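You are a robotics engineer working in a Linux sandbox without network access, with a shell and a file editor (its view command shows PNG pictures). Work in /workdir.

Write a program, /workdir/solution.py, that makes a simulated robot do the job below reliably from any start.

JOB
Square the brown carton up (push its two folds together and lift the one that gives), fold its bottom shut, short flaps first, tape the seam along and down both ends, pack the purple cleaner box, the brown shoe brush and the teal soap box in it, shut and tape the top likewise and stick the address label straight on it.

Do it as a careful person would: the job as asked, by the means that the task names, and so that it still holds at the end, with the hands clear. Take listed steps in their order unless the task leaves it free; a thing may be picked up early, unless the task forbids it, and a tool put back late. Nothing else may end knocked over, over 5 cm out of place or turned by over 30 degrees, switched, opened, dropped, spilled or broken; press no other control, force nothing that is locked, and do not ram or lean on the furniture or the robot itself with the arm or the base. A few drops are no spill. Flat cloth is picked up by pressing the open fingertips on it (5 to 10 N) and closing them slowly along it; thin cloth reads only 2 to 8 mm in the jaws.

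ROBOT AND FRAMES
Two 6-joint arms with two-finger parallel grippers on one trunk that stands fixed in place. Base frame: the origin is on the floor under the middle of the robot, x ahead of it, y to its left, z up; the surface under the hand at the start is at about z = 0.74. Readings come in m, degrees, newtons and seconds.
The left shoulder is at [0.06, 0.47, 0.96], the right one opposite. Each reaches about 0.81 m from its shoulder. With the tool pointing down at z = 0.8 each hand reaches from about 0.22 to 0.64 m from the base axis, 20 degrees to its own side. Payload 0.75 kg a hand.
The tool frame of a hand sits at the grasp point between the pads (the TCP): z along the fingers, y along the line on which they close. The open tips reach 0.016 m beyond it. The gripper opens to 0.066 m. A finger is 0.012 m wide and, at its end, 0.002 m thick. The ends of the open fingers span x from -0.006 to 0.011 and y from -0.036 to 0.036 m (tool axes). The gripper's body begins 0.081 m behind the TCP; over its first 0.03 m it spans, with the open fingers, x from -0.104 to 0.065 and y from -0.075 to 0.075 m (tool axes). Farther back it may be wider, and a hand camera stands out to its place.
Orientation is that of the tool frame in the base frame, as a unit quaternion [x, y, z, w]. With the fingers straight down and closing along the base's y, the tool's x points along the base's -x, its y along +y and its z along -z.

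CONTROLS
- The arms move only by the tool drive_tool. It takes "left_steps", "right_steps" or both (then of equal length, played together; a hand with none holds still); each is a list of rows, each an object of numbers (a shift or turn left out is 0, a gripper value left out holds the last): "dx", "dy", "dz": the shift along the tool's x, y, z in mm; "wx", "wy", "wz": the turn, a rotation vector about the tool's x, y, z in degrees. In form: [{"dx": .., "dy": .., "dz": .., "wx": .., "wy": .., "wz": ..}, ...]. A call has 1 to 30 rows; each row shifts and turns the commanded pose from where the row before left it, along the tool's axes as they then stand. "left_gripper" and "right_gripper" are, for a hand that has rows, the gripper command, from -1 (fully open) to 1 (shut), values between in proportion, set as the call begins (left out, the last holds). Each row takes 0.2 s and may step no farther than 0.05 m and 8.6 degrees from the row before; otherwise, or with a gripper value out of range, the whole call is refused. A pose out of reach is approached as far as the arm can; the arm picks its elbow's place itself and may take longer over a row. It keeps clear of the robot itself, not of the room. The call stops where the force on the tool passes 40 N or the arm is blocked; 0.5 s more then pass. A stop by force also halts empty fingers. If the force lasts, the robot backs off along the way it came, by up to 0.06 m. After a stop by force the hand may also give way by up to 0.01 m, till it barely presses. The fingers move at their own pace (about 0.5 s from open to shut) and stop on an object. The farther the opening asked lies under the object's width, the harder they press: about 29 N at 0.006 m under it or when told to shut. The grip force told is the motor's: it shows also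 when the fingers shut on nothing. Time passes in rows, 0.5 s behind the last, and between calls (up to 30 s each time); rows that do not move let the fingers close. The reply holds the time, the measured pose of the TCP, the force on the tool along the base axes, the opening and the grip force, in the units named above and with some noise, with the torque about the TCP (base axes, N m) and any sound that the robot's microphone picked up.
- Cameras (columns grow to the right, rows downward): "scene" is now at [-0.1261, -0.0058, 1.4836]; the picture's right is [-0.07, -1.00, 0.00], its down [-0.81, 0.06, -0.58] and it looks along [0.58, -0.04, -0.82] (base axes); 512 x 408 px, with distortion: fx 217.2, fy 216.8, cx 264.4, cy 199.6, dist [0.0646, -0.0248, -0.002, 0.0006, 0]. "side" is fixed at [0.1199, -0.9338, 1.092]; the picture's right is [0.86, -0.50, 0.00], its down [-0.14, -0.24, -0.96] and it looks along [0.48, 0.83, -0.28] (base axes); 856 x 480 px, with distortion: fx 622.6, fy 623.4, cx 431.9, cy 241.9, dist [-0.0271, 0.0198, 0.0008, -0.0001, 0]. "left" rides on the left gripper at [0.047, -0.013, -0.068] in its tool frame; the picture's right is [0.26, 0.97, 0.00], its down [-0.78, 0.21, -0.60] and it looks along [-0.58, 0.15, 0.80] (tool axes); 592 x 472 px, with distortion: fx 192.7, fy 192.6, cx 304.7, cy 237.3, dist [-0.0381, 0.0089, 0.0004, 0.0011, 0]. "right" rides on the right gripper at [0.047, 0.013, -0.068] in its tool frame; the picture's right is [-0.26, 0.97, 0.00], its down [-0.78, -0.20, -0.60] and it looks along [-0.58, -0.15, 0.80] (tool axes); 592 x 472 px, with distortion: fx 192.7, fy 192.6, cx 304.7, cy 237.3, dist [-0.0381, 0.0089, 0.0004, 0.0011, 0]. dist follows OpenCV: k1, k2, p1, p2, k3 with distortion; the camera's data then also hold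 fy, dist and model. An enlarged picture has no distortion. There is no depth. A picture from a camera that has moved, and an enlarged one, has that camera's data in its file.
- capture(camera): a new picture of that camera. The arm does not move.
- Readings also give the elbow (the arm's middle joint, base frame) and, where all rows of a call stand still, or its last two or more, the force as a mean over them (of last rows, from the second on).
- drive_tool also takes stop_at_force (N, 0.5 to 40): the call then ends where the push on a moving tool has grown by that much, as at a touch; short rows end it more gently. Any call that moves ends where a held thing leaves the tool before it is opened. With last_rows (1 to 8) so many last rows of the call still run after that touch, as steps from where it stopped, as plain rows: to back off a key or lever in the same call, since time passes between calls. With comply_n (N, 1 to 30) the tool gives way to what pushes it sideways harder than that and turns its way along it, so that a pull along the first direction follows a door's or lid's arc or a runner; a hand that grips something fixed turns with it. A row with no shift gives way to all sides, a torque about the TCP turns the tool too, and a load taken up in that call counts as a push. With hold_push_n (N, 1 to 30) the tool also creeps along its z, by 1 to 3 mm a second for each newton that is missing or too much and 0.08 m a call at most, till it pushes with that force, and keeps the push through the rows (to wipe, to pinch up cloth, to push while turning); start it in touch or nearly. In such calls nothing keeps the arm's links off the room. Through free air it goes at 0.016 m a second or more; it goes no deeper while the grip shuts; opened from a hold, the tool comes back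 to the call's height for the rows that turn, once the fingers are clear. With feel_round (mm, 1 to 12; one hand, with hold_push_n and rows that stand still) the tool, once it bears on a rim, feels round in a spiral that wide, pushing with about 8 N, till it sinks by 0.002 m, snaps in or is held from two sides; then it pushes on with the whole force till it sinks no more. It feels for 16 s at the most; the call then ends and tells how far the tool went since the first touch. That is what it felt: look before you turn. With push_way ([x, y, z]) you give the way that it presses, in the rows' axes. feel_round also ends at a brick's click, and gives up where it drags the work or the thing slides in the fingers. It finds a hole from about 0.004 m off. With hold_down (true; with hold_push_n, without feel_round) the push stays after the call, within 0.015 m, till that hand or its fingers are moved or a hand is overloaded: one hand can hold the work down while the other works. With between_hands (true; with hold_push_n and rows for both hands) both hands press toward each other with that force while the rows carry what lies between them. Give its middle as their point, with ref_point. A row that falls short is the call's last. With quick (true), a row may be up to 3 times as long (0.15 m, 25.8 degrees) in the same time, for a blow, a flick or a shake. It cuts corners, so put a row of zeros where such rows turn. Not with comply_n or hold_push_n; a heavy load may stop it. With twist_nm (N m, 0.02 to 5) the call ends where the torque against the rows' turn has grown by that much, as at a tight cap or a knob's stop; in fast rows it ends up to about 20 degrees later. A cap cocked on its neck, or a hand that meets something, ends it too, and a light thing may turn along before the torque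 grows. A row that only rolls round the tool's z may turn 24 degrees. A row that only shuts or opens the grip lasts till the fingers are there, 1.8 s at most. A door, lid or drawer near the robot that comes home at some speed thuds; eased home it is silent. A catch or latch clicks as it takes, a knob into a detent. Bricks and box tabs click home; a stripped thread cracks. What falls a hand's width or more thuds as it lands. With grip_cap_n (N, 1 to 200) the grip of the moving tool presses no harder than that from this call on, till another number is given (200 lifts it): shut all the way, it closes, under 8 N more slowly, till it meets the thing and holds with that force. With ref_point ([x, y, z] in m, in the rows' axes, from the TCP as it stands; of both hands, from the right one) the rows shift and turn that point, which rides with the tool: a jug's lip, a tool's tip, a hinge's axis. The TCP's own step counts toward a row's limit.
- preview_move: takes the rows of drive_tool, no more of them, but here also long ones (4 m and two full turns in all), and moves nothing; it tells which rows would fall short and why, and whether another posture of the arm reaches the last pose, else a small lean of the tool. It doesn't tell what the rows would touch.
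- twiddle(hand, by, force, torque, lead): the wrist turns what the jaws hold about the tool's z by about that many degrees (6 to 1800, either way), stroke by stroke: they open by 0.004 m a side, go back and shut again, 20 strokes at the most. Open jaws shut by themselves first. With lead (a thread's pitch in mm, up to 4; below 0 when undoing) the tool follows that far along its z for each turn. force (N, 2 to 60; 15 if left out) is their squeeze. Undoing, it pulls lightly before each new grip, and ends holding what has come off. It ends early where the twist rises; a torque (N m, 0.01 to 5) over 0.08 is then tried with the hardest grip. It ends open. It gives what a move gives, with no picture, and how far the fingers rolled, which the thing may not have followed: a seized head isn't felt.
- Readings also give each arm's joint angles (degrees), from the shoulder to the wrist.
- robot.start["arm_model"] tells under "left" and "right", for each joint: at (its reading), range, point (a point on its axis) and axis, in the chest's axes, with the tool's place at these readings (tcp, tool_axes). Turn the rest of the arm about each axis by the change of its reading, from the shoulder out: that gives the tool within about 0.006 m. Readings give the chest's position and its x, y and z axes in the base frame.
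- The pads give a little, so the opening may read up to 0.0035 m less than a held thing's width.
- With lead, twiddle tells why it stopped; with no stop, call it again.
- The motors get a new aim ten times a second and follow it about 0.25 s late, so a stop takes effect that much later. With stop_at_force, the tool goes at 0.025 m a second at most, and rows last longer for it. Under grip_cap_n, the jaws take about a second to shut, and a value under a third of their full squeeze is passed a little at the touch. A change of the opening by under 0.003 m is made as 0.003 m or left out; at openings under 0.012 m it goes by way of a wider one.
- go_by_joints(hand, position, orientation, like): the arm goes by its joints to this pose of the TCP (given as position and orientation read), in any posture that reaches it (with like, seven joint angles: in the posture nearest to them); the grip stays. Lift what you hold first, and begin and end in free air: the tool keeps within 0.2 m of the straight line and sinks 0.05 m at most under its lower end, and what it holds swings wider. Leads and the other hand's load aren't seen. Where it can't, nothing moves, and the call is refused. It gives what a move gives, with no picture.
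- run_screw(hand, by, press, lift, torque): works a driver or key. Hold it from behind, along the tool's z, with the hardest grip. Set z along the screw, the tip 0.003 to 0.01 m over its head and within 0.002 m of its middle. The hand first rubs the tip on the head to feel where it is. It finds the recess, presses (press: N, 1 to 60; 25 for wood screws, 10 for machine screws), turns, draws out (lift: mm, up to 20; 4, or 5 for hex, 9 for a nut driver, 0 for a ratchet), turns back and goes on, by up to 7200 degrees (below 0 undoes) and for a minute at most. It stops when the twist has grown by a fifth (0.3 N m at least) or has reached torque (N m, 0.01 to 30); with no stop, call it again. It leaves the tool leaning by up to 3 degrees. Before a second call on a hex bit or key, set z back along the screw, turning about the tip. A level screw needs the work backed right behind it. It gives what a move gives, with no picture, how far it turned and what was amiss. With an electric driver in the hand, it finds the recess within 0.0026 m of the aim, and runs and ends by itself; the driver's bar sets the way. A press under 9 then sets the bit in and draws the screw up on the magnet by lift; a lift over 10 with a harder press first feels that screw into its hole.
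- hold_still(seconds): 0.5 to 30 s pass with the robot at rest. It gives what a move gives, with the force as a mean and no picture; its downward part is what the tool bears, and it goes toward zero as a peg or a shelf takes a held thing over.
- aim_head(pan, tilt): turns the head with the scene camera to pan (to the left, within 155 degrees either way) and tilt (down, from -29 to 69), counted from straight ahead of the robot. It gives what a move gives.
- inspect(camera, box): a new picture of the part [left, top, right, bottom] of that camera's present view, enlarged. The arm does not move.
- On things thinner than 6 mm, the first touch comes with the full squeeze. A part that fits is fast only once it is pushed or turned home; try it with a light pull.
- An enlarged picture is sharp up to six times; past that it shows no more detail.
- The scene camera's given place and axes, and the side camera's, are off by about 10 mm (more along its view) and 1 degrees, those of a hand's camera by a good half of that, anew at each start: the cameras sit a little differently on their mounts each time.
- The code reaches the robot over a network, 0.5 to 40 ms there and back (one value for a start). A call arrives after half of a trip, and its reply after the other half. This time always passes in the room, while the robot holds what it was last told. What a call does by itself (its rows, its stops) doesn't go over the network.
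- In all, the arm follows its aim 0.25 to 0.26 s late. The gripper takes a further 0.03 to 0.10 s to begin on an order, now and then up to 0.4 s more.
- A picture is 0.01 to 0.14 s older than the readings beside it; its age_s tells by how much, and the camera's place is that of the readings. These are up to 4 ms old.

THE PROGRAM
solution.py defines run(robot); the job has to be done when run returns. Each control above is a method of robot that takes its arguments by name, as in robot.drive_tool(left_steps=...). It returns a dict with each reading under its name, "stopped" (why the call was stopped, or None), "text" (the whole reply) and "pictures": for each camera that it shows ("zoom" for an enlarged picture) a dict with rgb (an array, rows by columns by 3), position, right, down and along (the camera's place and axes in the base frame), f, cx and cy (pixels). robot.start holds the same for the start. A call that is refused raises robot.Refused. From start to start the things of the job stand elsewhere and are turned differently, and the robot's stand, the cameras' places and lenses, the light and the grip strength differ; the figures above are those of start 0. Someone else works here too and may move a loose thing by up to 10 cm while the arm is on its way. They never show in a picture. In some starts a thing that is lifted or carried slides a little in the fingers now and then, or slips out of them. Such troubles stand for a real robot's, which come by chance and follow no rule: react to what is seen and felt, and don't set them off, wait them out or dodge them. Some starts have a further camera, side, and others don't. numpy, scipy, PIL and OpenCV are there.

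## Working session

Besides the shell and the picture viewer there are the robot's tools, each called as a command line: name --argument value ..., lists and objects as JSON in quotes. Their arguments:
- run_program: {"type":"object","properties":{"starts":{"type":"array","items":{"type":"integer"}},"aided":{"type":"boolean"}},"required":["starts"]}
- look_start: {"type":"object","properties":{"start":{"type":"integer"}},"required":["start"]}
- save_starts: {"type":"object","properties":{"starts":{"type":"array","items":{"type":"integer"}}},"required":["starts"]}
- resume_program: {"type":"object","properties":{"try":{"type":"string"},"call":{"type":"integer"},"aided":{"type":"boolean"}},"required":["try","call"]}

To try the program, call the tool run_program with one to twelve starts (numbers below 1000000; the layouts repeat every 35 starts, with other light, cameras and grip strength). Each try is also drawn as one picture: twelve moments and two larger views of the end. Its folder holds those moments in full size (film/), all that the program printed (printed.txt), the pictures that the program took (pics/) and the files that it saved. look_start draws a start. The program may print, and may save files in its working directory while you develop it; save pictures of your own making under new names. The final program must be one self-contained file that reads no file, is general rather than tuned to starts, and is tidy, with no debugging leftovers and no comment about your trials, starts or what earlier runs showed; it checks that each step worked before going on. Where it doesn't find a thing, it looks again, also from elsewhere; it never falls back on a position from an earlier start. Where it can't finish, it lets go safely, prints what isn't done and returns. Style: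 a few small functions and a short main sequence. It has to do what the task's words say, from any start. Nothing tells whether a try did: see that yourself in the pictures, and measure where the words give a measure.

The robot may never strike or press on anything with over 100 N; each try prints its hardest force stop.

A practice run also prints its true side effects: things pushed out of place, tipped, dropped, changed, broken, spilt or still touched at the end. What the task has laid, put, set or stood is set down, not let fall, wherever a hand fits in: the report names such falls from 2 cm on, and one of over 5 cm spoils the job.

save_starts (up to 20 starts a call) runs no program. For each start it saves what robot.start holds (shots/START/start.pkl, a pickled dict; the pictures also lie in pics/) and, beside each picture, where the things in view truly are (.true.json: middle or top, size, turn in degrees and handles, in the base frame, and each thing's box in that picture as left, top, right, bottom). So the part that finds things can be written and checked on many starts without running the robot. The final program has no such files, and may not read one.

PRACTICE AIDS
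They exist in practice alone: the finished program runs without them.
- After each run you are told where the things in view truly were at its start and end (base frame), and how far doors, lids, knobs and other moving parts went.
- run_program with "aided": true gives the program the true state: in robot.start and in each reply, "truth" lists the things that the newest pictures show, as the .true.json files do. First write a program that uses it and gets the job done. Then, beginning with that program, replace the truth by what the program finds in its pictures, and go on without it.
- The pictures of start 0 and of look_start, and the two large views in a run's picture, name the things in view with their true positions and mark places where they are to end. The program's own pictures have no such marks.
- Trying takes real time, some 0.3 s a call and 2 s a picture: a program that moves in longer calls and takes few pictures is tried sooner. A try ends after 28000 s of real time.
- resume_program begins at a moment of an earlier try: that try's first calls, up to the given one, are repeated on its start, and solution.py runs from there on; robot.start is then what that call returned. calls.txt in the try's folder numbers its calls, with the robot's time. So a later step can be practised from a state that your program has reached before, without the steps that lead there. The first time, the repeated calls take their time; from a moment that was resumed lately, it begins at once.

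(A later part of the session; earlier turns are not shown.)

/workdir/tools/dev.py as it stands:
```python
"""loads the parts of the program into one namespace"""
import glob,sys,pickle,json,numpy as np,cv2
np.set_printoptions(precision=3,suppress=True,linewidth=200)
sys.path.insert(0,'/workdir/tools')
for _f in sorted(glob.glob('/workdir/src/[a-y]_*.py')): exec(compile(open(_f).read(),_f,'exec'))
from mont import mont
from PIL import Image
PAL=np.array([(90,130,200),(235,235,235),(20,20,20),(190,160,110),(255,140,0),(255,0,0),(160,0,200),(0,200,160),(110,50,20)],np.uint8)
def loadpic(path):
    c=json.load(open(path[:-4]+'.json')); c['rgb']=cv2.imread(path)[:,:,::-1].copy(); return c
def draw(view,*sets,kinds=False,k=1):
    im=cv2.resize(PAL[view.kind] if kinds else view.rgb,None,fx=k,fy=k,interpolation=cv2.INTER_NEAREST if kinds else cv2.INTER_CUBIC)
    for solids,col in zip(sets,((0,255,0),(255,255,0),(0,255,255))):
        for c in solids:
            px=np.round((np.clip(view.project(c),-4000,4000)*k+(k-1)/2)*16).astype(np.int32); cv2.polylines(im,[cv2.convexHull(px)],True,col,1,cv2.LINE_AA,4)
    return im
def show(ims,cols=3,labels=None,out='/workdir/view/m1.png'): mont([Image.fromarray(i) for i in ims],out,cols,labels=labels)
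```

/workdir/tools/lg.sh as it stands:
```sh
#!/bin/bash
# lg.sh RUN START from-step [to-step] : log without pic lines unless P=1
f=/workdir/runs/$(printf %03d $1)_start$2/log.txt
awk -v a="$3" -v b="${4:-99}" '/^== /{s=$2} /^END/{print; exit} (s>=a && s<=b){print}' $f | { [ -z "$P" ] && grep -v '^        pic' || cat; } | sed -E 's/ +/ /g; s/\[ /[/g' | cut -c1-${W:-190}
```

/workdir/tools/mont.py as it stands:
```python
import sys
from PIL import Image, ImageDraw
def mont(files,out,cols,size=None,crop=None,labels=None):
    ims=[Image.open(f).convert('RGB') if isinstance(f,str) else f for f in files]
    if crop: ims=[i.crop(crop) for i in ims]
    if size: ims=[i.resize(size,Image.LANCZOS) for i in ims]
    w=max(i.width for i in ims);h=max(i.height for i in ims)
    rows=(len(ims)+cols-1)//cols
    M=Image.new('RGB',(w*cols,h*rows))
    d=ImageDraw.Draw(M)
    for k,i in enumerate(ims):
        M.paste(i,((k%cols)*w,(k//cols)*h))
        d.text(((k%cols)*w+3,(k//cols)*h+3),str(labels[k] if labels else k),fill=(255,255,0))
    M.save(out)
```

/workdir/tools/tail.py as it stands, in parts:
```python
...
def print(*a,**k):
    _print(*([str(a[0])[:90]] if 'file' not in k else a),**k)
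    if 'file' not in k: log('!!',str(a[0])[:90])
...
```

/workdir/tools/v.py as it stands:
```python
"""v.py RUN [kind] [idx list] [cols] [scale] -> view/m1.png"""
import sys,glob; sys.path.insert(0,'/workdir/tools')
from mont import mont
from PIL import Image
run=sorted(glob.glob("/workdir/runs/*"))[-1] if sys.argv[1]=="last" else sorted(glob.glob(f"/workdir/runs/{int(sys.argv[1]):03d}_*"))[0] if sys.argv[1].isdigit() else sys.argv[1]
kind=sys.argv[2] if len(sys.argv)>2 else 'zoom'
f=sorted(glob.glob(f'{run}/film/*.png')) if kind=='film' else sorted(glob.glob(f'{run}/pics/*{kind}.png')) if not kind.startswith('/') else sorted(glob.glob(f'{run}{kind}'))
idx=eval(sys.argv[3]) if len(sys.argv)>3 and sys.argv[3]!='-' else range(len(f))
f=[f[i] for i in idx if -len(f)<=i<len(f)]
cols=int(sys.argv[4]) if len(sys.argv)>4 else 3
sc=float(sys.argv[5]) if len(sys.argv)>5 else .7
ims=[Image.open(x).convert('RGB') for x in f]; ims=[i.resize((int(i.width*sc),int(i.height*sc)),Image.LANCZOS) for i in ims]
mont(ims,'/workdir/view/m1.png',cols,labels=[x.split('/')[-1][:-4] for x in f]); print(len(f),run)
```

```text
truly, at the start (base frame, m): brown carton middle [0.429, -0.056, 0.742], turned -101.0 degrees; purple cleaner box middle [0.326, 0.147, 0.761], turned 82.0 degrees; brown carton inside top [0.39, -0.048, 0.818], turned -101.0 degrees; brown shoe brush middle [0.44, 0.273, 0.756], turned 158.0 degrees; teal soap box middle [0.441, 0.136, 0.754], turned -132.0 degrees; address label middle [0.56, 0.193, 0.815], turned -79.0 degrees; label feeder middle [0.597, 0.2, 0.777], turned -79.0 degrees; brown carton back bottom flap middle [0.319, -0.187, 0.751], turned to 0.0 degrees (shut 90.0, open 0.0); brown carton front bottom flap middle [0.346, -0.04, 0.742], turned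 to 0.0 degrees (shut 90.0, open 0.0); brown carton left bottom flap middle [0.357, -0.006, 0.748], turned to 0.0 degrees (shut 90.0, open 0.0); brown carton back wall middle [0.401, -0.203, 0.751], turned to 178.0 degrees (shut 90.0, open 0.0); brown carton left wall middle [0.435, -0.021, 0.748], turned to 2.0 degrees (shut 90.0, open 0.0); brown carton back top flap middle [0.483, -0.218, 0.751], turned to 0.0 degrees (shut 90.0, open 0.0); brown carton front top flap middle [0.511, -0.071, 0.742], turned to 0.0 degrees (shut 90.0, open 0.0); brown carton left top flap middle [0.514, -0.036, 0.748], turned to 0.0 degrees (shut 90.0, open 0.0); folded teal t-shirt middle [0.428, 0.513, 0.771], turned -89.0 degrees
truly, at the end (base frame, m): brown carton middle [0.345, 0.001, 0.742], turned -86.0 degrees; purple cleaner box middle [0.507, 0.362, 0.761], turned -179.0 degrees; brown carton inside top [0.305, -0.002, 0.818], turned -86.0 degrees; brown shoe brush middle [0.28, 0.672, 0.756], turned 92.0 degrees; teal soap box middle [0.329, 0.33, 0.754], turned 1.0 degrees; address label middle [0.56, 0.193, 0.815], turned -79.0 degrees; red tape gun middle [0.457, -0.398, 0.769], turned 1.0 degrees; brown carton right bottom flap middle [0.279, -0.189, 0.744], turned to 0.0 degrees (shut 90.0, open 0.0); brown carton right wall middle [0.358, -0.184, 0.744], turned to 2.0 degrees (shut 90.0, open 0.0); brown carton back bottom flap middle [0.272, -0.154, 0.751], turned to 0.0 degrees (shut 90.0, open 0.0); brown carton back wall middle [0.356, -0.148, 0.751], turned to 178.0 degrees (shut 90.0, open 0.0); yellow knob middle [0.313, -0.582, 0.75], turned 90.0 degrees; brown carton left bottom flap middle [0.263, 0.03, 0.748], turned to 0.0 degrees (shut 90.0, open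 0.0); brown carton left wall middle [0.342, 0.036, 0.748], turned to 2.0 degrees (shut 90.0, open 0.0); folded teal t-shirt middle [0.428, 0.513, 0.771], turned -89.0 degrees; red toe brush middle [0.404, -0.635, 0.786], turned -90.0 degrees
truly, parts that move: brown carton back bottom flap turns from 90 (shut) to 0 (open) degrees: 0 at the start, 0 to 0 on the way, 0 at the end; brown carton front bottom flap turns from 90 (shut) to 0 (open) degrees: 0 at the start, 0 to 0.1 on the way, 0.1 at the end; brown carton left bottom flap turns from 90 (shut) to 0 (open) degrees: 0 at the start, 0 to 0 on the way, 0 at the end; brown carton back wall turns from 90 (shut) to 0 (open) degrees: 178 at the start, 178 to 178 on the way, 178 at the end; brown carton left wall turns from 90 (shut) to 0 (open) degrees: 2 at the start, 2 to 2 on the way, 2 at the end; brown carton back top flap turns from 90 (shut) to 0 (open) degrees: 0 at the start, 0 to 0 on the way, 0 at the end; brown carton front top flap turns from 90 (shut) to 0 (open) degrees: 0 at the start, 0 to 0.1 on the way, 0.1 at the end; brown carton left top flap turns from 90 (shut) to 0 (open) degrees: 0 at the start, 0 to 0 on the way, 0 at the end
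square_up: stopped in row 4 (left hand): the force on the tool passed its limit at 42 N (t
square_up: stopped in row 6 (left hand): the force on the tool passed its limit at 40 N (t
square_up: stopped in row 6 (left hand): the force on the tool passed its limit at 40 N (t
Not done: square the carton up; stand it on its top flaps; fold the short bottom flaps; tu

start 12: the program ran to its end; ended at 757 s after 544 calls; force stops 1, the hardest at 44 N; side effects: none; picture: runs/084_start12/film.png
truly, at the start (base frame, m): brown carton middle [0.488, -0.095, 0.742], turned -90.0 degrees; purple cleaner box middle [0.339, 0.135, 0.761], turned -111.0 degrees; brown carton inside top [0.448, -0.095, 0.818], turned -90.0 degrees; brown shoe brush middle [0.431, 0.13, 0.756], turned -93.0 degrees; teal soap box middle [0.503, 0.12, 0.754], turned -95.0 degrees; address label middle [0.586, 0.13, 0.815], turned -90.0 degrees; brown carton front bottom flap middle [0.404, -0.095, 0.742], turned to 0.0 degrees (shut 90.0, open 0.0); brown carton back bottom flap middle [0.404, -0.245, 0.751], turned to 0.0 degrees (shut 90.0, open 0.0); brown carton left bottom flap middle [0.408, -0.06, 0.748], turned to 0.0 degrees (shut 90.0, open 0.0); brown carton right bottom flap middle [0.408, -0.28, 0.744], turned to -0.0 degrees (shut 90.0, open 0.0); brown carton back wall middle [0.488, -0.245, 0.751], turned to 178.0 degrees (shut 90.0, open 0.0); brown carton left wall middle [0.488, -0.06, 0.748], turned to 2.0 degrees (shut 90.0, open 0.0); label feeder middle [0.624, 0.13, 0.777], turned -90.0 degrees; brown carton right wall middle [0.488, -0.28, 0.744], turned to 2.0 degrees (shut 90.0, open 0.0); folded teal t-shirt middle [0.478, 0.463, 0.771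], turned -89.0 degrees; brown carton left top flap middle [0.568, -0.06, 0.748], turned to 0.0 degrees (shut 90.0, open 0.0)
truly, at the end (base frame, m): brown carton middle [0.377, -0.113, 0.787], turned 171.0 degrees; purple cleaner box middle [0.382, -0.084, 0.768], turned -9.0 degrees; brown carton inside top [0.389, -0.037, 0.748], turned 171.0 degrees; brown shoe brush middle [0.348, -0.015, 0.764], turned -9.0 degrees; teal soap box middle [0.448, -0.034, 0.761], turned -10.0 degrees; address label middle [0.382, -0.072, 0.836], turned -97.0 degrees; brown carton front top flap middle [0.383, -0.076, 0.833], turned to 90.1 degrees (shut 90.0, open 0.0); red tape gun middle [0.494, -0.472, 0.769], turned 12.0 degrees; brown carton back top flap middle [0.393, 0.001, 0.833], turned to 90.0 degrees (shut 90.0, open 0.0); brown carton back wall middle [0.399, 0.039, 0.787], turned to 90.9 degrees (shut 90.0, open 0.0); folded teal t-shirt middle [0.478, 0.463, 0.771], turned -89.0 degrees; brown carton right top flap middle [0.315, -0.026, 0.829], turned to 89.8 degrees (shut 90.0, open 0.0); brown carton right wall middle [0.278, -0.02, 0.787], turned to 89.1 degrees (shut 90.0, open 0.0); folded teal t-shirt middle [0.481, 0.467, 0.75], turned -91.0 degrees; yellow knob middle [0.363, -0.632, 0.75], turned 90.0 degrees; brown carton left top flap middle [0.461, -0.049, 0.829], turned to 89.8 degrees (shut 90.0, open 0.0)
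truly, parts that move: brown carton front bottom flap turns from 90 (shut) to 0 (open) degrees: 0 at the start, -1.8 to 90.6 on the way, 90 at the end; brown carton back bottom flap turns from 90 (shut) to 0 (open) degrees: 0 at the start, -0.9 to 90.8 on the way, 90 at the end; brown carton left bottom flap turns from 90 (shut) to 0 (open) degrees: 0 at the start, -7.5 to 158.2 on the way, 89.7 at the end; brown carton right bottom flap turns from 90 (shut) to 0 (open) degrees: -0 at the start, -9.8 to 159 on the way, 89.7 at the end; brown carton back wall turns from 90 (shut) to 0 (open) degrees: 178 at the start, 45 to 178 on the way, 90.9 at the end; brown carton left wall turns from 90 (shut) to 0 (open) degrees: 2 at the start, 2 to 135 on the way, 89.1 at the end; brown carton right wall turns from 90 (shut) to 0 (open) degrees: 2 at the start, 2 to 135 on the way, 89.1 at the end; brown carton left top flap turns from 90 (shut) to 0 (open) degrees: 0 at the start, 0 to 120.4 on the way, 89.8 at the end
park: stopped in row 1 (left hand): the force on the tool passed its limit at 44 N (the re

start 14: the program ran to its end; ended at 595 s after 469 calls; force stops 0; side effects: none; picture: runs/084_start14/film.png
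truly, at the start (base frame, m): brown carton middle [0.43, -0.288, 0.742], turned -112.0 degrees; purple cleaner box middle [0.308, -0.053, 0.761], turned -78.0 degrees; brown carton inside top [0.393, -0.273, 0.818], turned -112.0 degrees; brown shoe brush middle [0.383, -0.035, 0.756], turned -90.0 degrees; teal soap box middle [0.466, 0.02, 0.754], turned 163.0 degrees; address label middle [0.581, -0.005, 0.815], turned -99.0 degrees; brown carton back wall middle [0.374, -0.427, 0.751], turned to 178.0 degrees (shut 90.0, open 0.0); brown carton back bottom flap middle [0.296, -0.395, 0.751], turned to 0.0 degrees (shut 90.0, open 0.0); brown carton back top flap middle [0.451, -0.458, 0.751], turned to 0.0 degrees (shut 90.0, open 0.0); brown carton right bottom flap middle [0.286, -0.429, 0.744], turned to -0.0 degrees (shut 90.0, open 0.0); brown carton left wall middle [0.443, -0.255, 0.748], turned to 2.0 degrees (shut 90.0, open 0.0); brown carton front bottom flap middle [0.352, -0.256, 0.742], turned to 0.0 degrees (shut 90.0, open 0.0); brown carton front top flap middle [0.507, -0.319, 0.742], turned to 0.0 degrees (shut 90.0, open 0.0); brown carton left bottom flap middle [0.369, -0.225, 0.748], turned to 0.0 degrees (shut 90.0, open 0.0); brown carton left top flap middle [0.517, -0.285, 0.748], turned to 0.0 degrees (shut 90.0, open 0.0); red tape gun middle [0.481, -0.591, 0.769], turned 20.0 degrees
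truly, at the end (base frame, m): brown carton middle [0.321, -0.146, 0.861], turned -23.0 degrees; purple cleaner box middle [0.426, 0.484, 0.761], turned 0.0 degrees; brown carton inside top [0.351, -0.075, 0.901], turned -23.0 degrees; brown shoe brush middle [0.281, 0.481, 0.756], turned -89.0 degrees; teal soap box middle [0.559, 0.485, 0.754], turned 89.0 degrees; address label middle [0.581, -0.005, 0.815], turned -99.0 degrees; brown carton front bottom flap middle [0.336, -0.111, 0.906], turned to 91.0 degrees (shut 90.0, open 0.0); folded teal t-shirt middle [0.428, 0.313, 0.771], turned -89.0 degrees; brown carton right bottom flap middle [0.42, -0.104, 0.894], turned to 103.2 degrees (shut 90.0, open 0.0); folded teal t-shirt middle [0.431, 0.317, 0.75], turned -91.0 degrees; brown carton front top flap middle [0.321, -0.146, 0.778], turned to -0.5 degrees (shut 90.0, open 0.0); brown carton left bottom flap middle [0.283, -0.046, 0.895], turned to 102.6 degrees (shut 90.0, open 0.0); brown carton right wall middle [0.454, -0.119, 0.861], turned to 89.8 degrees (shut 90.0, open 0.0); brown carton back wall middle [0.382, -0.005, 0.861], turned to 90.2 degrees (shut 90.0, open 0.0); brown carton back bottom flap middle [0.367, -0.04, 0.906], turned to 91.2 degrees (shut 90.0, open 0.0); brown carton left wall middle [0.249, -0.031, 0.861], turned to 89.8 degrees (shut 90.0, open 0.0)
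truly, parts that move: brown carton back wall turns from 90 (shut) to 0 (open) degrees: 178 at the start, 45 to 178 on the way, 90.2 at the end; brown carton back bottom flap turns from 90 (shut) to 0 (open) degrees: 0 at the start, -0.7 to 91.2 on the way, 91.2 at the end; brown carton back top flap turns from 90 (shut) to 0 (open) degrees: 0 at the start, -1.1 to 18.7 on the way, 8 at the end; brown carton right bottom flap turns from 90 (shut) to 0 (open) degrees: -0 at the start, -8.9 to 158.7 on the way, 103.2 at the end; brown carton left wall turns from 90 (shut) to 0 (open) degrees: 2 at the start, 2 to 135 on the way, 89.8 at the end; brown carton front bottom flap turns from 90 (shut) to 0 (open) degrees: 0 at the start, -0.4 to 91.1 on the way, 91 at the end; brown carton front top flap turns from 90 (shut) to 0 (open) degrees: 0 at the start, -9.5 to 2.5 on the way, -0.5 at the end; brown carton left bottom flap turns from 90 (shut) to 0 (open) degrees: 0 at the start, -8.1 to 159.2 on the way, 102.6 at the end
seal_bottom: stopped in row 7 (right hand): the held thing left the tool; the commanded po
seal_bottom: the tape does not take
seal_bottom: stopped in row 26 (right hand): the held thing left the tool; the commanded p
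Not done: shut and tape the bottom; turn it over; open the top; pack the cleaner box; pack

start 15: the program ran to its end; ended at 801 s after 612 calls; force stops 0; side effects: none; picture: runs/084_start15/film.png
truly, at the start (base frame, m): brown carton middle [0.438, -0.055, 0.742], turned -97.0 degrees; purple cleaner box middle [0.279, 0.065, 0.761], turned 91.0 degrees; brown carton inside top [0.398, -0.05, 0.818], turned -97.0 degrees; brown shoe brush middle [0.373, 0.135, 0.756], turned 71.0 degrees; teal soap box middle [0.461, 0.153, 0.754], turned 84.0 degrees; address label middle [0.573, 0.191, 0.815], turned -85.0 degrees; brown carton back bottom flap middle [0.336, -0.193, 0.751], turned to 0.0 degrees (shut 90.0, open 0.0); brown carton front bottom flap middle [0.354, -0.045, 0.742], turned to 0.0 degrees (shut 90.0, open 0.0); brown carton left bottom flap middle [0.363, -0.01, 0.748], turned to 0.0 degrees (shut 90.0, open 0.0); brown carton back wall middle [0.419, -0.203, 0.751], turned to 178.0 degrees (shut 90.0, open 0.0); brown carton right bottom flap middle [0.336, -0.229, 0.744], turned to -0.0 degrees (shut 90.0, open 0.0); brown carton left wall middle [0.442, -0.02, 0.748], turned to 2.0 degrees (shut 90.0, open 0.0); label feeder middle [0.611, 0.194, 0.777], turned -85.0 degrees; brown carton back top flap middle [0.503, -0.214, 0.751], turned to 0.0 degrees (shut 90.0, open 0.0); brown carton front top flap middle [0.521, -0.065, 0.742], turned to 0.0 degrees (shut 90.0, open 0.0); brown carton left top flap middle [0.521, -0.03, 0.748], turned to 0.0 degrees (shut 90.0, open 0.0)
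truly, at the end (base frame, m): brown carton middle [0.327, -0.118, 0.787], turned 163.0 degrees; purple cleaner box middle [0.337, -0.091, 0.768], turned 161.0 degrees; brown carton inside top [0.349, -0.044, 0.748], turned 163.0 degrees; brown shoe brush middle [0.313, -0.012, 0.764], turned 163.0 degrees; teal soap box middle [0.416, -0.049, 0.761], turned 163.0 degrees; address label middle [0.342, -0.083, 0.835], turned -105.0 degrees; red tape gun middle [0.426, -0.401, 0.769], turned -3.0 degrees; brown carton front top flap middle [0.338, -0.081, 0.833], turned to 90.1 degrees (shut 90.0, open 0.0); brown carton back top flap middle [0.36, -0.007, 0.833], turned to 90.1 degrees (shut 90.0, open 0.0); yellow knob middle [0.313, -0.582, 0.75], turned 90.0 degrees; brown carton back wall middle [0.371, 0.029, 0.787], turned to 90.4 degrees (shut 90.0, open 0.0); brown carton right top flap middle [0.279, -0.022, 0.829], turned to 89.8 degrees (shut 90.0, open 0.0); folded teal t-shirt middle [0.428, 0.513, 0.771], turned -89.0 degrees; brown carton left top flap middle [0.419, -0.066, 0.829], turned to 89.8 degrees (shut 90.0, open 0.0); brown carton right wall middle [0.242, -0.011, 0.787], turned to 89.6 degrees (shut 90.0, open 0.0); red toe brush middle [0.404, -0.635, 0.786], turned -90.0 degrees
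truly, parts that move: brown carton back bottom flap turns from 90 (shut) to 0 (open) degrees: 0 at the start, -0.3 to 91.5 on the way, 90 at the end; brown carton front bottom flap turns from 90 (shut) to 0 (open) degrees: 0 at the start, -1.3 to 91.4 on the way, 90 at the end; brown carton left bottom flap turns from 90 (shut) to 0 (open) degrees: 0 at the start, -8.5 to 158.9 on the way, 89.7 at the end; brown carton back wall turns from 90 (shut) to 0 (open) degrees: 178 at the start, 45 to 178 on the way, 90.4 at the end; brown carton right bottom flap turns from 90 (shut) to 0 (open) degrees: -0 at the start, -8.9 to 158.7 on the way, 89.7 at the end; brown carton left wall turns from 90 (shut) to 0 (open) degrees: 2 at the start, 2 to 135 on the way, 89.6 at the end; brown carton back top flap turns from 90 (shut) to 0 (open) degrees: 0 at the start, -85.8 to 90.3 on the way, 90.1 at the end; brown carton front top flap turns from 90 (shut) to 0 (open) degrees: 0 at the start, -86.6 to 90.3 on the way, 90.1 at the end
```

```bash
cd /workdir/tools; python sm.py 84 | cut -c1-130; grep -h 'inside cap' ../runs/084*/log.txt | awk '{print $3,$5,$6,$7,$8}' | sort | awk '{printf "%s; ", $0}'
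```

```text
start0 edge 0.239 step 6 GAVE UP 323 451.9 label dyaw 20 at 208,176 z[0.814, 0.816]
     [1@93] park: stopped in row 7 (left hand): the force on the tool passed its lim
     [6@271] seal_bottom: stopped in row 4 (right hand): the held thing left the tool
     [6@289] seal_bottom: the tape gun is not to be seen
     [6@313] seal_bottom: the tape gun is not to be seen
start10 edge 0.236 step 16  531 768.5 label dyaw 3 at 0,-40 z[0.835, 0.835]
start11 edge 0.239 step 2 GAVE UP 174 211.6 label dyaw -83 at -251,229 z[0.814, 0.816]
     [2@132] square_up: stopped in row 4 (left hand): the force on the tool passed it
     [2@150] square_up: stopped in row 6 (left hand): the force on the tool passed it
     [2@168] square_up: stopped in row 6 (left hand): the force on the tool passed it
start12 edge 0.284 step 16  544 756.6 label dyaw 2 at -1,-36 z[0.835, 0.836]
     [1@53] park: stopped in row 1 (left hand): the force on the tool passed its lim
start14 edge 0.236 step 6 GAVE UP 469 594.7 label dyaw 14 at 184,155 z[0.814, 0.816]
     [6@198] seal_bottom: stopped in row 7 (right hand): the held thing left the tool
     [6@287] seal_bottom: the tape does not take
     [6@401] bare pic117 {'seam', 'near end'}
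     [6@463] seal_bottom: stopped in row 26 (right hand): the held thing left the too
start15 edge 0.236 step 16  612 801.0 label dyaw 2 at 5,-39 z[0.835, 0.835]
     [6@281] bare pic88 {'seam', 'near end'}
start3 edge 0.242 step 16  567 802.8 label dyaw 2 at 3,-38 z[0.835, 0.839]
     [11@364] pack: the jaws did not close on the thing
start5 edge 0.236 step 16  586 796.5 label dyaw 2 at 5,-36 z[0.835, 0.836]
start6 edge 0.341 step 6 GAVE UP 385 491.6 label dyaw -3 at 329,-2 z[0.814, 0.816]
     [1@69] park: the jaws did not close on the thing
     [3@153] stand_up: a pose is out of reach
     [6@329] seal_bottom: stopped in row 4 (right hand): the force on the tool passed
     [6@331] While letting go: stopped in row 4 (right hand): the force on the tool p
     [6@333] While letting go: stopped in row 4 (right hand): the force on the tool p
     [6@335] While letting go: stopped in row 4 (right hand): the force on the tool p
     [6@355] seal_bottom: the tape gun is not to be seen
     [6@375] seal_bottom: the tape gun is not to be seen
start7 edge 0.242 step 16  550 773.1 label dyaw 1 at -4,-38 z[0.835, 0.837]
start8 edge 0.248 step 6 GAVE UP 678 794.4 label dyaw 37 at 76,344 z[0.814, 0.816]
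     [6@269] bare pic83 {'seam', 'near end'}
     [6@327] seal_bottom: the tape does not take
     [6@440] bare pic144 {'seam', 'near end'}
     [6@573] seal_bottom: no tape on the far end
     [6@661] seal_bottom: the tape does not take
start9 edge 0.242 step 16  534 758.0 label dyaw 2 at -2,-38 z[0.835, 0.835]
cleaner True cl0.79 sh0.01 so0.00; cleaner True cl0.86 sh0.03 so0.00; cleaner True cl0.87 sh0.04 so0.00; cleaner True cl0.91 sh0.02 so0.00; cleaner True cl0.92 sh0.03 so0.00; cleaner True cl0.95 sh0.03 so0.00; cleaner True cl0.95 sh0.04 so0.00; shoe True cl0.58 sh1.01 so0.00; shoe True cl0.64 sh0.99 so0.00; shoe True cl0.66 sh0.97 so0.00; shoe True cl0.68 sh0.98 so0.00; shoe True cl0.70 sh1.03 so0.00; shoe True cl0.72 sh0.78 so0.00; shoe True cl0.81 sh0.95 so0.00; soap True cl0.76 sh1.16 so0.98; soap True cl0.78 sh1.43 so0.84; soap True cl0.79 sh0.79 so0.94; soap True cl0.80 sh0.95 so1.01; soap True cl0.81 sh0.99 so0.90; soap True cl0.86 sh1.16 so0.94; soap True cl0.92 sh0.95 so0.89; 
```

```bash
cd /workdir/tools; ./lg.sh 84 0 6 6 | grep -A12 -B10 'held thing left' | cut -c1-170 | head -40; echo;  ./lg.sh 84 14 6 6 | grep -B4 -A3 -E 'held thing left|tape gun \(' | cut -c1-150
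```

```text
 roller pic70 TRUE[-36 -12 147] -3 lean-2 bb90 bt8 fb53
 find pic71 tape:10 carton (0.356 -0.077 -17) err[5 -6 0] | c[0.351 -0.072 0.861] yaw-18.9 uz0.00 vz-1.00 th88 bb90 bt8 fb53 lb96 rb96 0.1s
 263 371.0 far_end:2 d7 R[-1 -2 -6] w22 F20 
 roller pic72 TRUE[147 -7 52] -3 lean-2 bb90 bt8 fb53
 gun cap9 sag11 skew1 roller[0.191 0.033 0.03 ] [1 -3 4]
 line pic73 [145 -12 56] -4 > [145 -15 56] -4 TRUE[147 -5 52] -3 lean-2
 267 372.2 far_end:2 d2 R[1 -2 -4] w22 F21 
 roller pic74 TRUE[152 4 53] 0 lean-1 bb90 bt8 fb53
 269 373.0 far_end:2 d1 R[0 0 -2] w22 F10 
 270 373.7 far_end:2 d1 R[-1 0 1] w22 F11 
 271 375.8 far_end:3 d4 R[1 0 6] w0 F1 heard: thud stopped in row 4 (right hand): the held thing left the tool
!! seal_bottom: stopped in row 4 (right hand): the held thing left the tool; the commanded po
 273 377.0 tried:3 d3 L[2 -10 33] w66 F6 R[0 0 0] w0 F1 
 274 378.5 tried:3 d5 L[2 -6 47] w66 F9 R[0 0 0] w0 F16 
 275 379.8 tried:3 d4 L[-2 4 45] w66 F7 R[2 -1 -6] w0 F9 
 276 381.4 tried:3 g0 L[-103 271 4] w66 F11 
 277 383.9 tried:3 g0 R[-247 -196 -37] w0 F11 
 278 385.1 shut_long_flaps:3 d3 L[0 1 1] w66 F10 R[-1 1 0] w66 F10 
 279 387.2 shut_long_flaps:4 d8 L[0 0 0] w66 F14 R[1 -1 -3] w66 F7 
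 find pic76 shut_long_flaps:4 carton (0.355 -0.084 -19) err[7 -5 0] | c[0.347 -0.078 0.861] yaw-19.3 uz0.00 vz-1.00 th87 bb53 fb53 lb96 rb96 0.1s
 281 388.6 shut_long_flaps:5 d4 L[-1 1 -1] w66 F13 R[-1 -1 -2] w66 F7 
 282 389.3 shut_long_flaps:5 d1 R[0 0 -2] w66 F8 
 283 391.7 shut_long_flaps:6 d9 L[0 1 -2] w66 F16 R[0 1 0] w66 F11 
 284 393.6 hold_shut:3 d7 L[0 -1 9] w66 F13 R[3 6 14] w66 F20 

 189 275.8 hold_shut:7 d7 L[1 -16 33] w66 F32 
 190 277.5 hold_shut:8 d6 R[-2 3 2] w66 F11 
 find pic49 hold_shut:9 carton (0.354 -0.078 -20) right62 err[-2 -4 0] | c[0.355 -0.074 0.861] yaw-21.1 uz0.00 vz-1.00 th88 bb90 bt8 fb53 ft-4 lb96 rb
 192 282.3 take_gun:2 d21 R[0 3 -1] w55 F12 
 find pic50 take_gun:2 tape gun (0.473 -0.583 20) err[-8 8] 0 z0.769 tilt0 0.2s
 194 283.5 take_gun:3 d2 R[0 0 1] w55 F5 
 195 284.6 take_gun:4 d3 R[0 0 1] w55 F5 
 196 285.9 take_gun:5 d4 R[0 0 1] w55 F6 
 197 287.2 take_gun:6 d3 R[-1 0 0] w22 F9 
 198 289.6 take_gun:8 d11 R[2 1 -99] w0 F2 stopped in row 7 (right hand): the held thing left the tool
!! seal_bottom: stopped in row 7 (right hand): the held thing left the tool; the commanded po
 199 290.7 tried:3 d3 L[4 -9 35] w66 F7 R[0 0 0] w0 F1 
 200 292.2 tried:3 d5 L[5 -4 45] w66 F9 R[-1 1 -1] w0 F6 
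 201 293.5 tried:3 d4 L[1 4 44] w66 F7 R[0 1 -2] w0 F6 
--
 213 315.8 hold_shut:7 d7 L[2 -16 32] w66 F32 
 214 317.5 hold_shut:8 d6 R[-2 0 3] w66 F10 
 find pic52 hold_shut:9 carton (0.358 -0.071 -21) right66 err[-2 -6 1] | c[0.36 -0.065 0.86 ] yaw-21.1 uz0.00 vz-1.00 th87 bb90 bt14 fb53 ft-6 lb96 rb
 216 322.3 take_gun:2 d21 R[-1 -1 1] w55 F11 
 find pic53 take_gun:2 tape gun (0.475 -0.595 22) err[-8 8] -0 z0.769 tilt0 0.3s
 218 323.5 take_gun:3 d2 R[-1 -1 -1] w55 F4 
 219 324.6 take_gun:4 d3 R[-3 -1 0] w55 F5 
 220 325.3 take_gun:4 d1 R[0 0 -1] w55 F4 
--
 311 432.9 hold_shut:7 d7 L[3 -16 31] w66 F33 
 312 434.6 hold_shut:8 d6 R[-1 1 0] w66 F8 
 find pic82 hold_shut:9 carton (0.357 -0.068 -22) right66 err[-2 -5 2] | c[0.358 -0.063 0.859] yaw-21.4 uz0.00 vz-1.00 th87 bb90 bt18 fb53 lb96 rb96 0
 314 439.4 take_gun:2 d21 R[-1 1 -2] w55 F11 
 find pic83 take_gun:2 tape gun (0.456 -0.579 20) err[-8 9] 0 z0.769 tilt0 0.3s
 316 440.6 take_gun:2 d2 R[1 -1 1] w55 F12 
 find pic84 take_gun:2 tape gun (0.457 -0.579 20) err[-7 9] 1 z0.769 tilt0 0.2s
 318 441.8 take_gun:3 d2 R[-1 -1 -1] w55 F4 
 319 442.9 take_gun:4 d3 R[-3 -2 -1] w55 F4 
 320 443.6 take_gun:4 d1 R[-2 1 -2] w55 F11 
--
 gun cap26 sag28 skew3 roller[0.188 0.046 0.07 ] [-6 -24 -5]
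 find pic139 tape:18 carton (0.358 -0.066 -21) err[-1 -4 2] | c[0.359 -0.062 0.859] yaw-21.5 uz-0.00 vz-1.00 th90 bb91 bt19 fb91 lb103 rb104 0.1s
 bare pic140 set()
 gun cap27 sag28 skew3 roller[0.189 0.046 0.068] [-6 -24 -5]
 463 587.3 lay_gun_down:6 d30 R[13 33 59] w0 F5 heard: thud stopped in row 26 (right hand): the held thing left the tool
!! seal_bottom: stopped in row 26 (right hand): the held thing left the tool; the commanded p
 464 588.5 tried:3 d3 L[2 -10 32] w66 F6 R[0 0 0] w0 F5 
 465 590.0 tried:3 d5 L[1 -6 41] w66 F9 R[-1 0 -1] w0 F8 
 466 591.4 tried:3 d4 L[-1 4 42] w66 F9 R[0 -1 1] w0 F6 
```

```bash
cd /workdir/tools; ./lg.sh 84 0 6 6 | sed -n '10,75p' | grep -vE ' d[12] ' | cut -c1-130
```

```text
 209 312.8 hold_shut:6 h0 
 210 314.7 hold_shut:7 d7 L[0 -17 32] w66 F29 
 211 316.4 hold_shut:8 d6 R[0 -1 2] w66 F11 
 find pic51 hold_shut:9 carton (0.351 -0.079 -18) right58 err[1 -5 0] | c[0.35 -0.075 0.861] yaw-18.8 uz0.00 vz-1.00 th88 bb90 bt6
 213 321.5 take_gun:2 d22 R[-2 -1 0] w55 F14 
 find pic52 take_gun:2 tape gun (0.466 -0.580 10) err[-8 4] -0 z0.769 tilt0 0.1s
 216 323.6 take_gun:4 d3 R[-1 -1 1] w55 F6 
 217 324.9 take_gun:5 d4 R[-1 -1 -1] w55 F6 
 218 326.2 take_gun:6 d3 R[-1 -1 -1] w22 F9 
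 219 328.9 take_gun:8 d11 R[-3 -1 -6] w22 F11 
 find pic53 tape:4 carton (0.351 -0.078 -18) right60 err[1 -5 0] | c[0.35 -0.073 0.861] yaw-18.7 uz0.00 vz-1.00 th88 bb90 bt7 fb53
 gun cap4 sag17 skew-4 roller[0.189 0.013 0.052] [-7 0 -1]
 222 335.8 tack:2 d30 R[183 -255 -153] w22 F11 
 roller pic54 TRUE[158 -177 106] 8 lean-59 bb90 bt7 fb53
 224 339.3 tack:2 d14 R[0 1 -7] w22 F18 
 roller pic55 TRUE[55 -16 121] 2 lean-2 bb90 bt7 fb53
 gun cap5 sag20 skew-4 roller[0.187 0.014 0.06 ] [3 -1 3]
 line pic56 [58 -13 123] 2 > [58 -19 122] 2 TRUE[54 -15 121] 2 lean-2
 roller pic57 TRUE[55 -20 118] -1 lean-1 bb90 bt7 fb53
 232 343.4 tack:3 d4 R[1 0 -1] w22 F3 
 roller pic58 TRUE[56 -16 73] -0 lean-2 bb90 bt7 fb53
 gun cap6 sag19 skew-4 roller[0.187 0.015 0.057] [3 -3 3]
 line pic59 [60 -16 75] -1 > [60 -19 75] -1 TRUE[56 -16 72] -0 lean-2
 roller pic60 TRUE[58 -13 72] 1 lean-1 bb90 bt7 fb53
 239 351.2 tack:4 d26 R[1 -2 20] w22 F13 heard: rip, snap 
 roller pic61 TRUE[-56 -16 11] -2 lean-7 bb90 bt7 fb90
 241 353.4 tack:6 d8 R[1 1 -3] w22 F19 heard: rip 
 roller pic62 TRUE[-47 -17 150] -5 lean-6 bb90 bt7 fb53
 243 354.9 tack:2 d4 R[0 1 -5] w22 F13 
 roller pic63 TRUE[43 -34 128] -5 lean-6 bb90 bt7 fb53
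 gun cap7 sag15 skew0 roller[0.189 0.029 0.047] [3 0 1]
 line pic64 [46 -29 128] -4 > [46 -39 129] -6 TRUE[43 -32 129] -5 lean-6
 roller pic65 TRUE[56 -15 126] 1 lean-1 bb90 bt7 fb53
 250 358.1 tack:3 d3 R[0 2 -3] w22 F3 
 roller pic66 TRUE[52 -11 72] 1 lean-2 bb90 bt7 fb53
 gun cap8 sag14 skew0 roller[0.189 0.029 0.039] [3 -3 4]
 line pic67 [58 -14 74] -0 > [58 -17 74] -0 TRUE[53 -13 70] 0 lean-2
 roller pic68 TRUE[54 -12 69] 1 lean-2 bb90 bt7 fb53
 258 366.8 tack:4 d26 R[1 -2 22] w22 F13 heard: rip 
 roller pic69 TRUE[-40 -11 11] -1 lean-1 bb90 bt8 fb91
 260 368.9 tack:6 d8 R[0 -2 -3] w22 F18 heard: snap, rip 
 roller pic70 TRUE[-36 -12 147] -3 lean-2 bb90 bt8 fb53
 find pic71 tape:10 carton (0.356 -0.077 -17) err[5 -6 0] | c[0.351 -0.072 0.861] yaw-18.9 uz0.00 vz-1.00 th88 bb90 bt8 fb53 lb96 
 263 371.0 far_end:2 d7 R[-1 -2 -6] w22 F20 
 roller pic72 TRUE[147 -7 52] -3 lean-2 bb90 bt8 fb53
 gun cap9 sag11 skew1 roller[0.191 0.033 0.03 ] [1 -3 4]
 line pic73 [145 -12 56] -4 > [145 -15 56] -4 TRUE[147 -5 52] -3 lean-2
 roller pic74 TRUE[152 4 53] 0 lean-1 bb90 bt8 fb53
 271 375.8 far_end:3 d4 R[1 0 6] w0 F1 heard: thud stopped in row 4 (right hand): the held thing left the tool
!! seal_bottom: stopped in row 4 (right hand): the held thing left the tool; the commanded po
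 273 377.0 tried:3 d3 L[2 -10 33] w66 F6 R[0 0 0] w0 F1 
 274 378.5 tried:3 d5 L[2 -6 47] w66 F9 R[0 0 0] w0 F16 
```

```bash
cd /workdir/tools; python v.py /workdir/runs/084_start0 zoom "[58,59,60,61,62,63,64,65,66,68,69,70]" 4 0.75
```

```text
12 /workdir/runs/084_start0
```

View /workdir/view/m1.png

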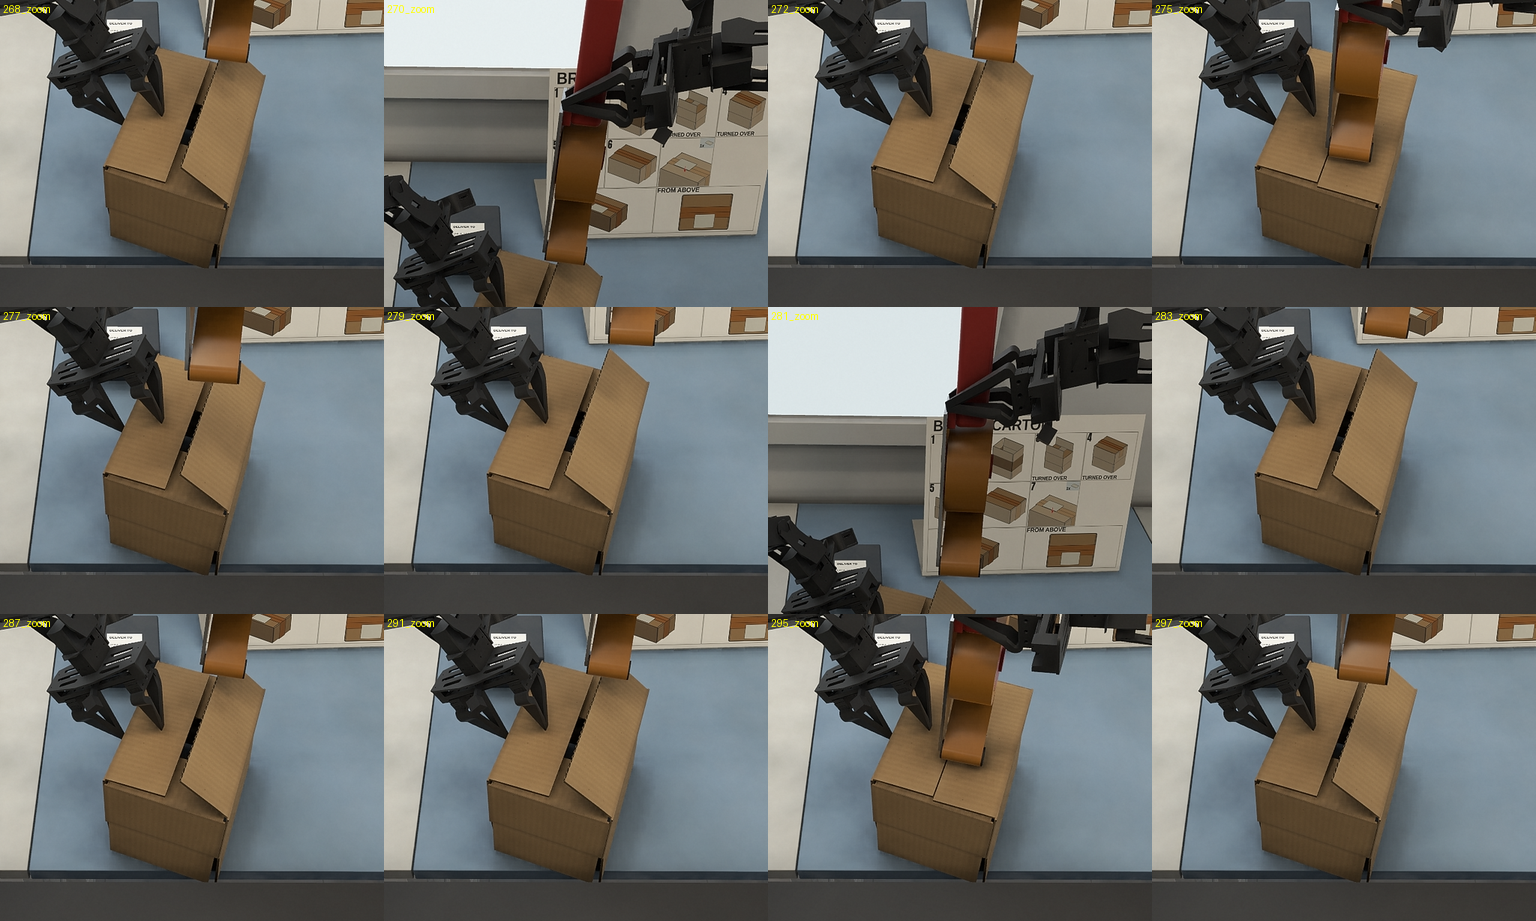

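```bash
cd /workdir/tools; ls ../runs/084_start0/film | head -20; grep 'FIND FAILED' ../runs/084_start{0,6}/log.txt | cut -c1-60; python - <<'E'
from dev import *
ims=[]
for s,n in ((0,None),(14,None),(6,None)):
    F=sorted(glob.glob(f'/workdir/runs/084_start{s}/film/*')); print(F[-3:])
    im=cv2.imread(f'/workdir/runs/084_start{s}/film.png')[:,:,::-1]; print(im.shape); h=im.shape[0]
    ims.append(cv2.resize(im[int(h*.56):],None,fx=.8,fy=.8,interpolation=cv2.INTER_AREA))
show(ims,1)
E
```

```text
00_0s.png
01_24s.png
02_53s.png
03_71s.png
04_96s.png
05_125s.png
06_157s.png
07_197s.png
08_254s.png
09_305s.png
10_377s.png
11_452s.png
../runs/084_start0/log.txt:     FIND FAILED pic79 Gun(x=0.46
../runs/084_start0/log.txt:     FIND FAILED pic84 Gun(x=0.46
../runs/084_start6/log.txt:     FIND FAILED pic112 Gun(x=0.5
../runs/084_start6/log.txt:     FIND FAILED pic116 Gun(x=0.5
['/workdir/runs/084_start0/film/09_305s.png', '/workdir/runs/084_start0/film/10_377s.png', '/workdir/runs/084_start0/film/11_452s.png']
(1000, 1280, 3)
['/workdir/runs/084_start14/film/09_380s.png', '/workdir/runs/084_start14/film/10_500s.png', '/workdir/runs/084_start14/film/11_595s.png']
(1000, 1280, 3)
['/workdir/runs/084_start6/film/09_337s.png', '/workdir/runs/084_start6/film/10_417s.png', '/workdir/runs/084_start6/film/11_492s.png']
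(1000, 1280, 3)
```

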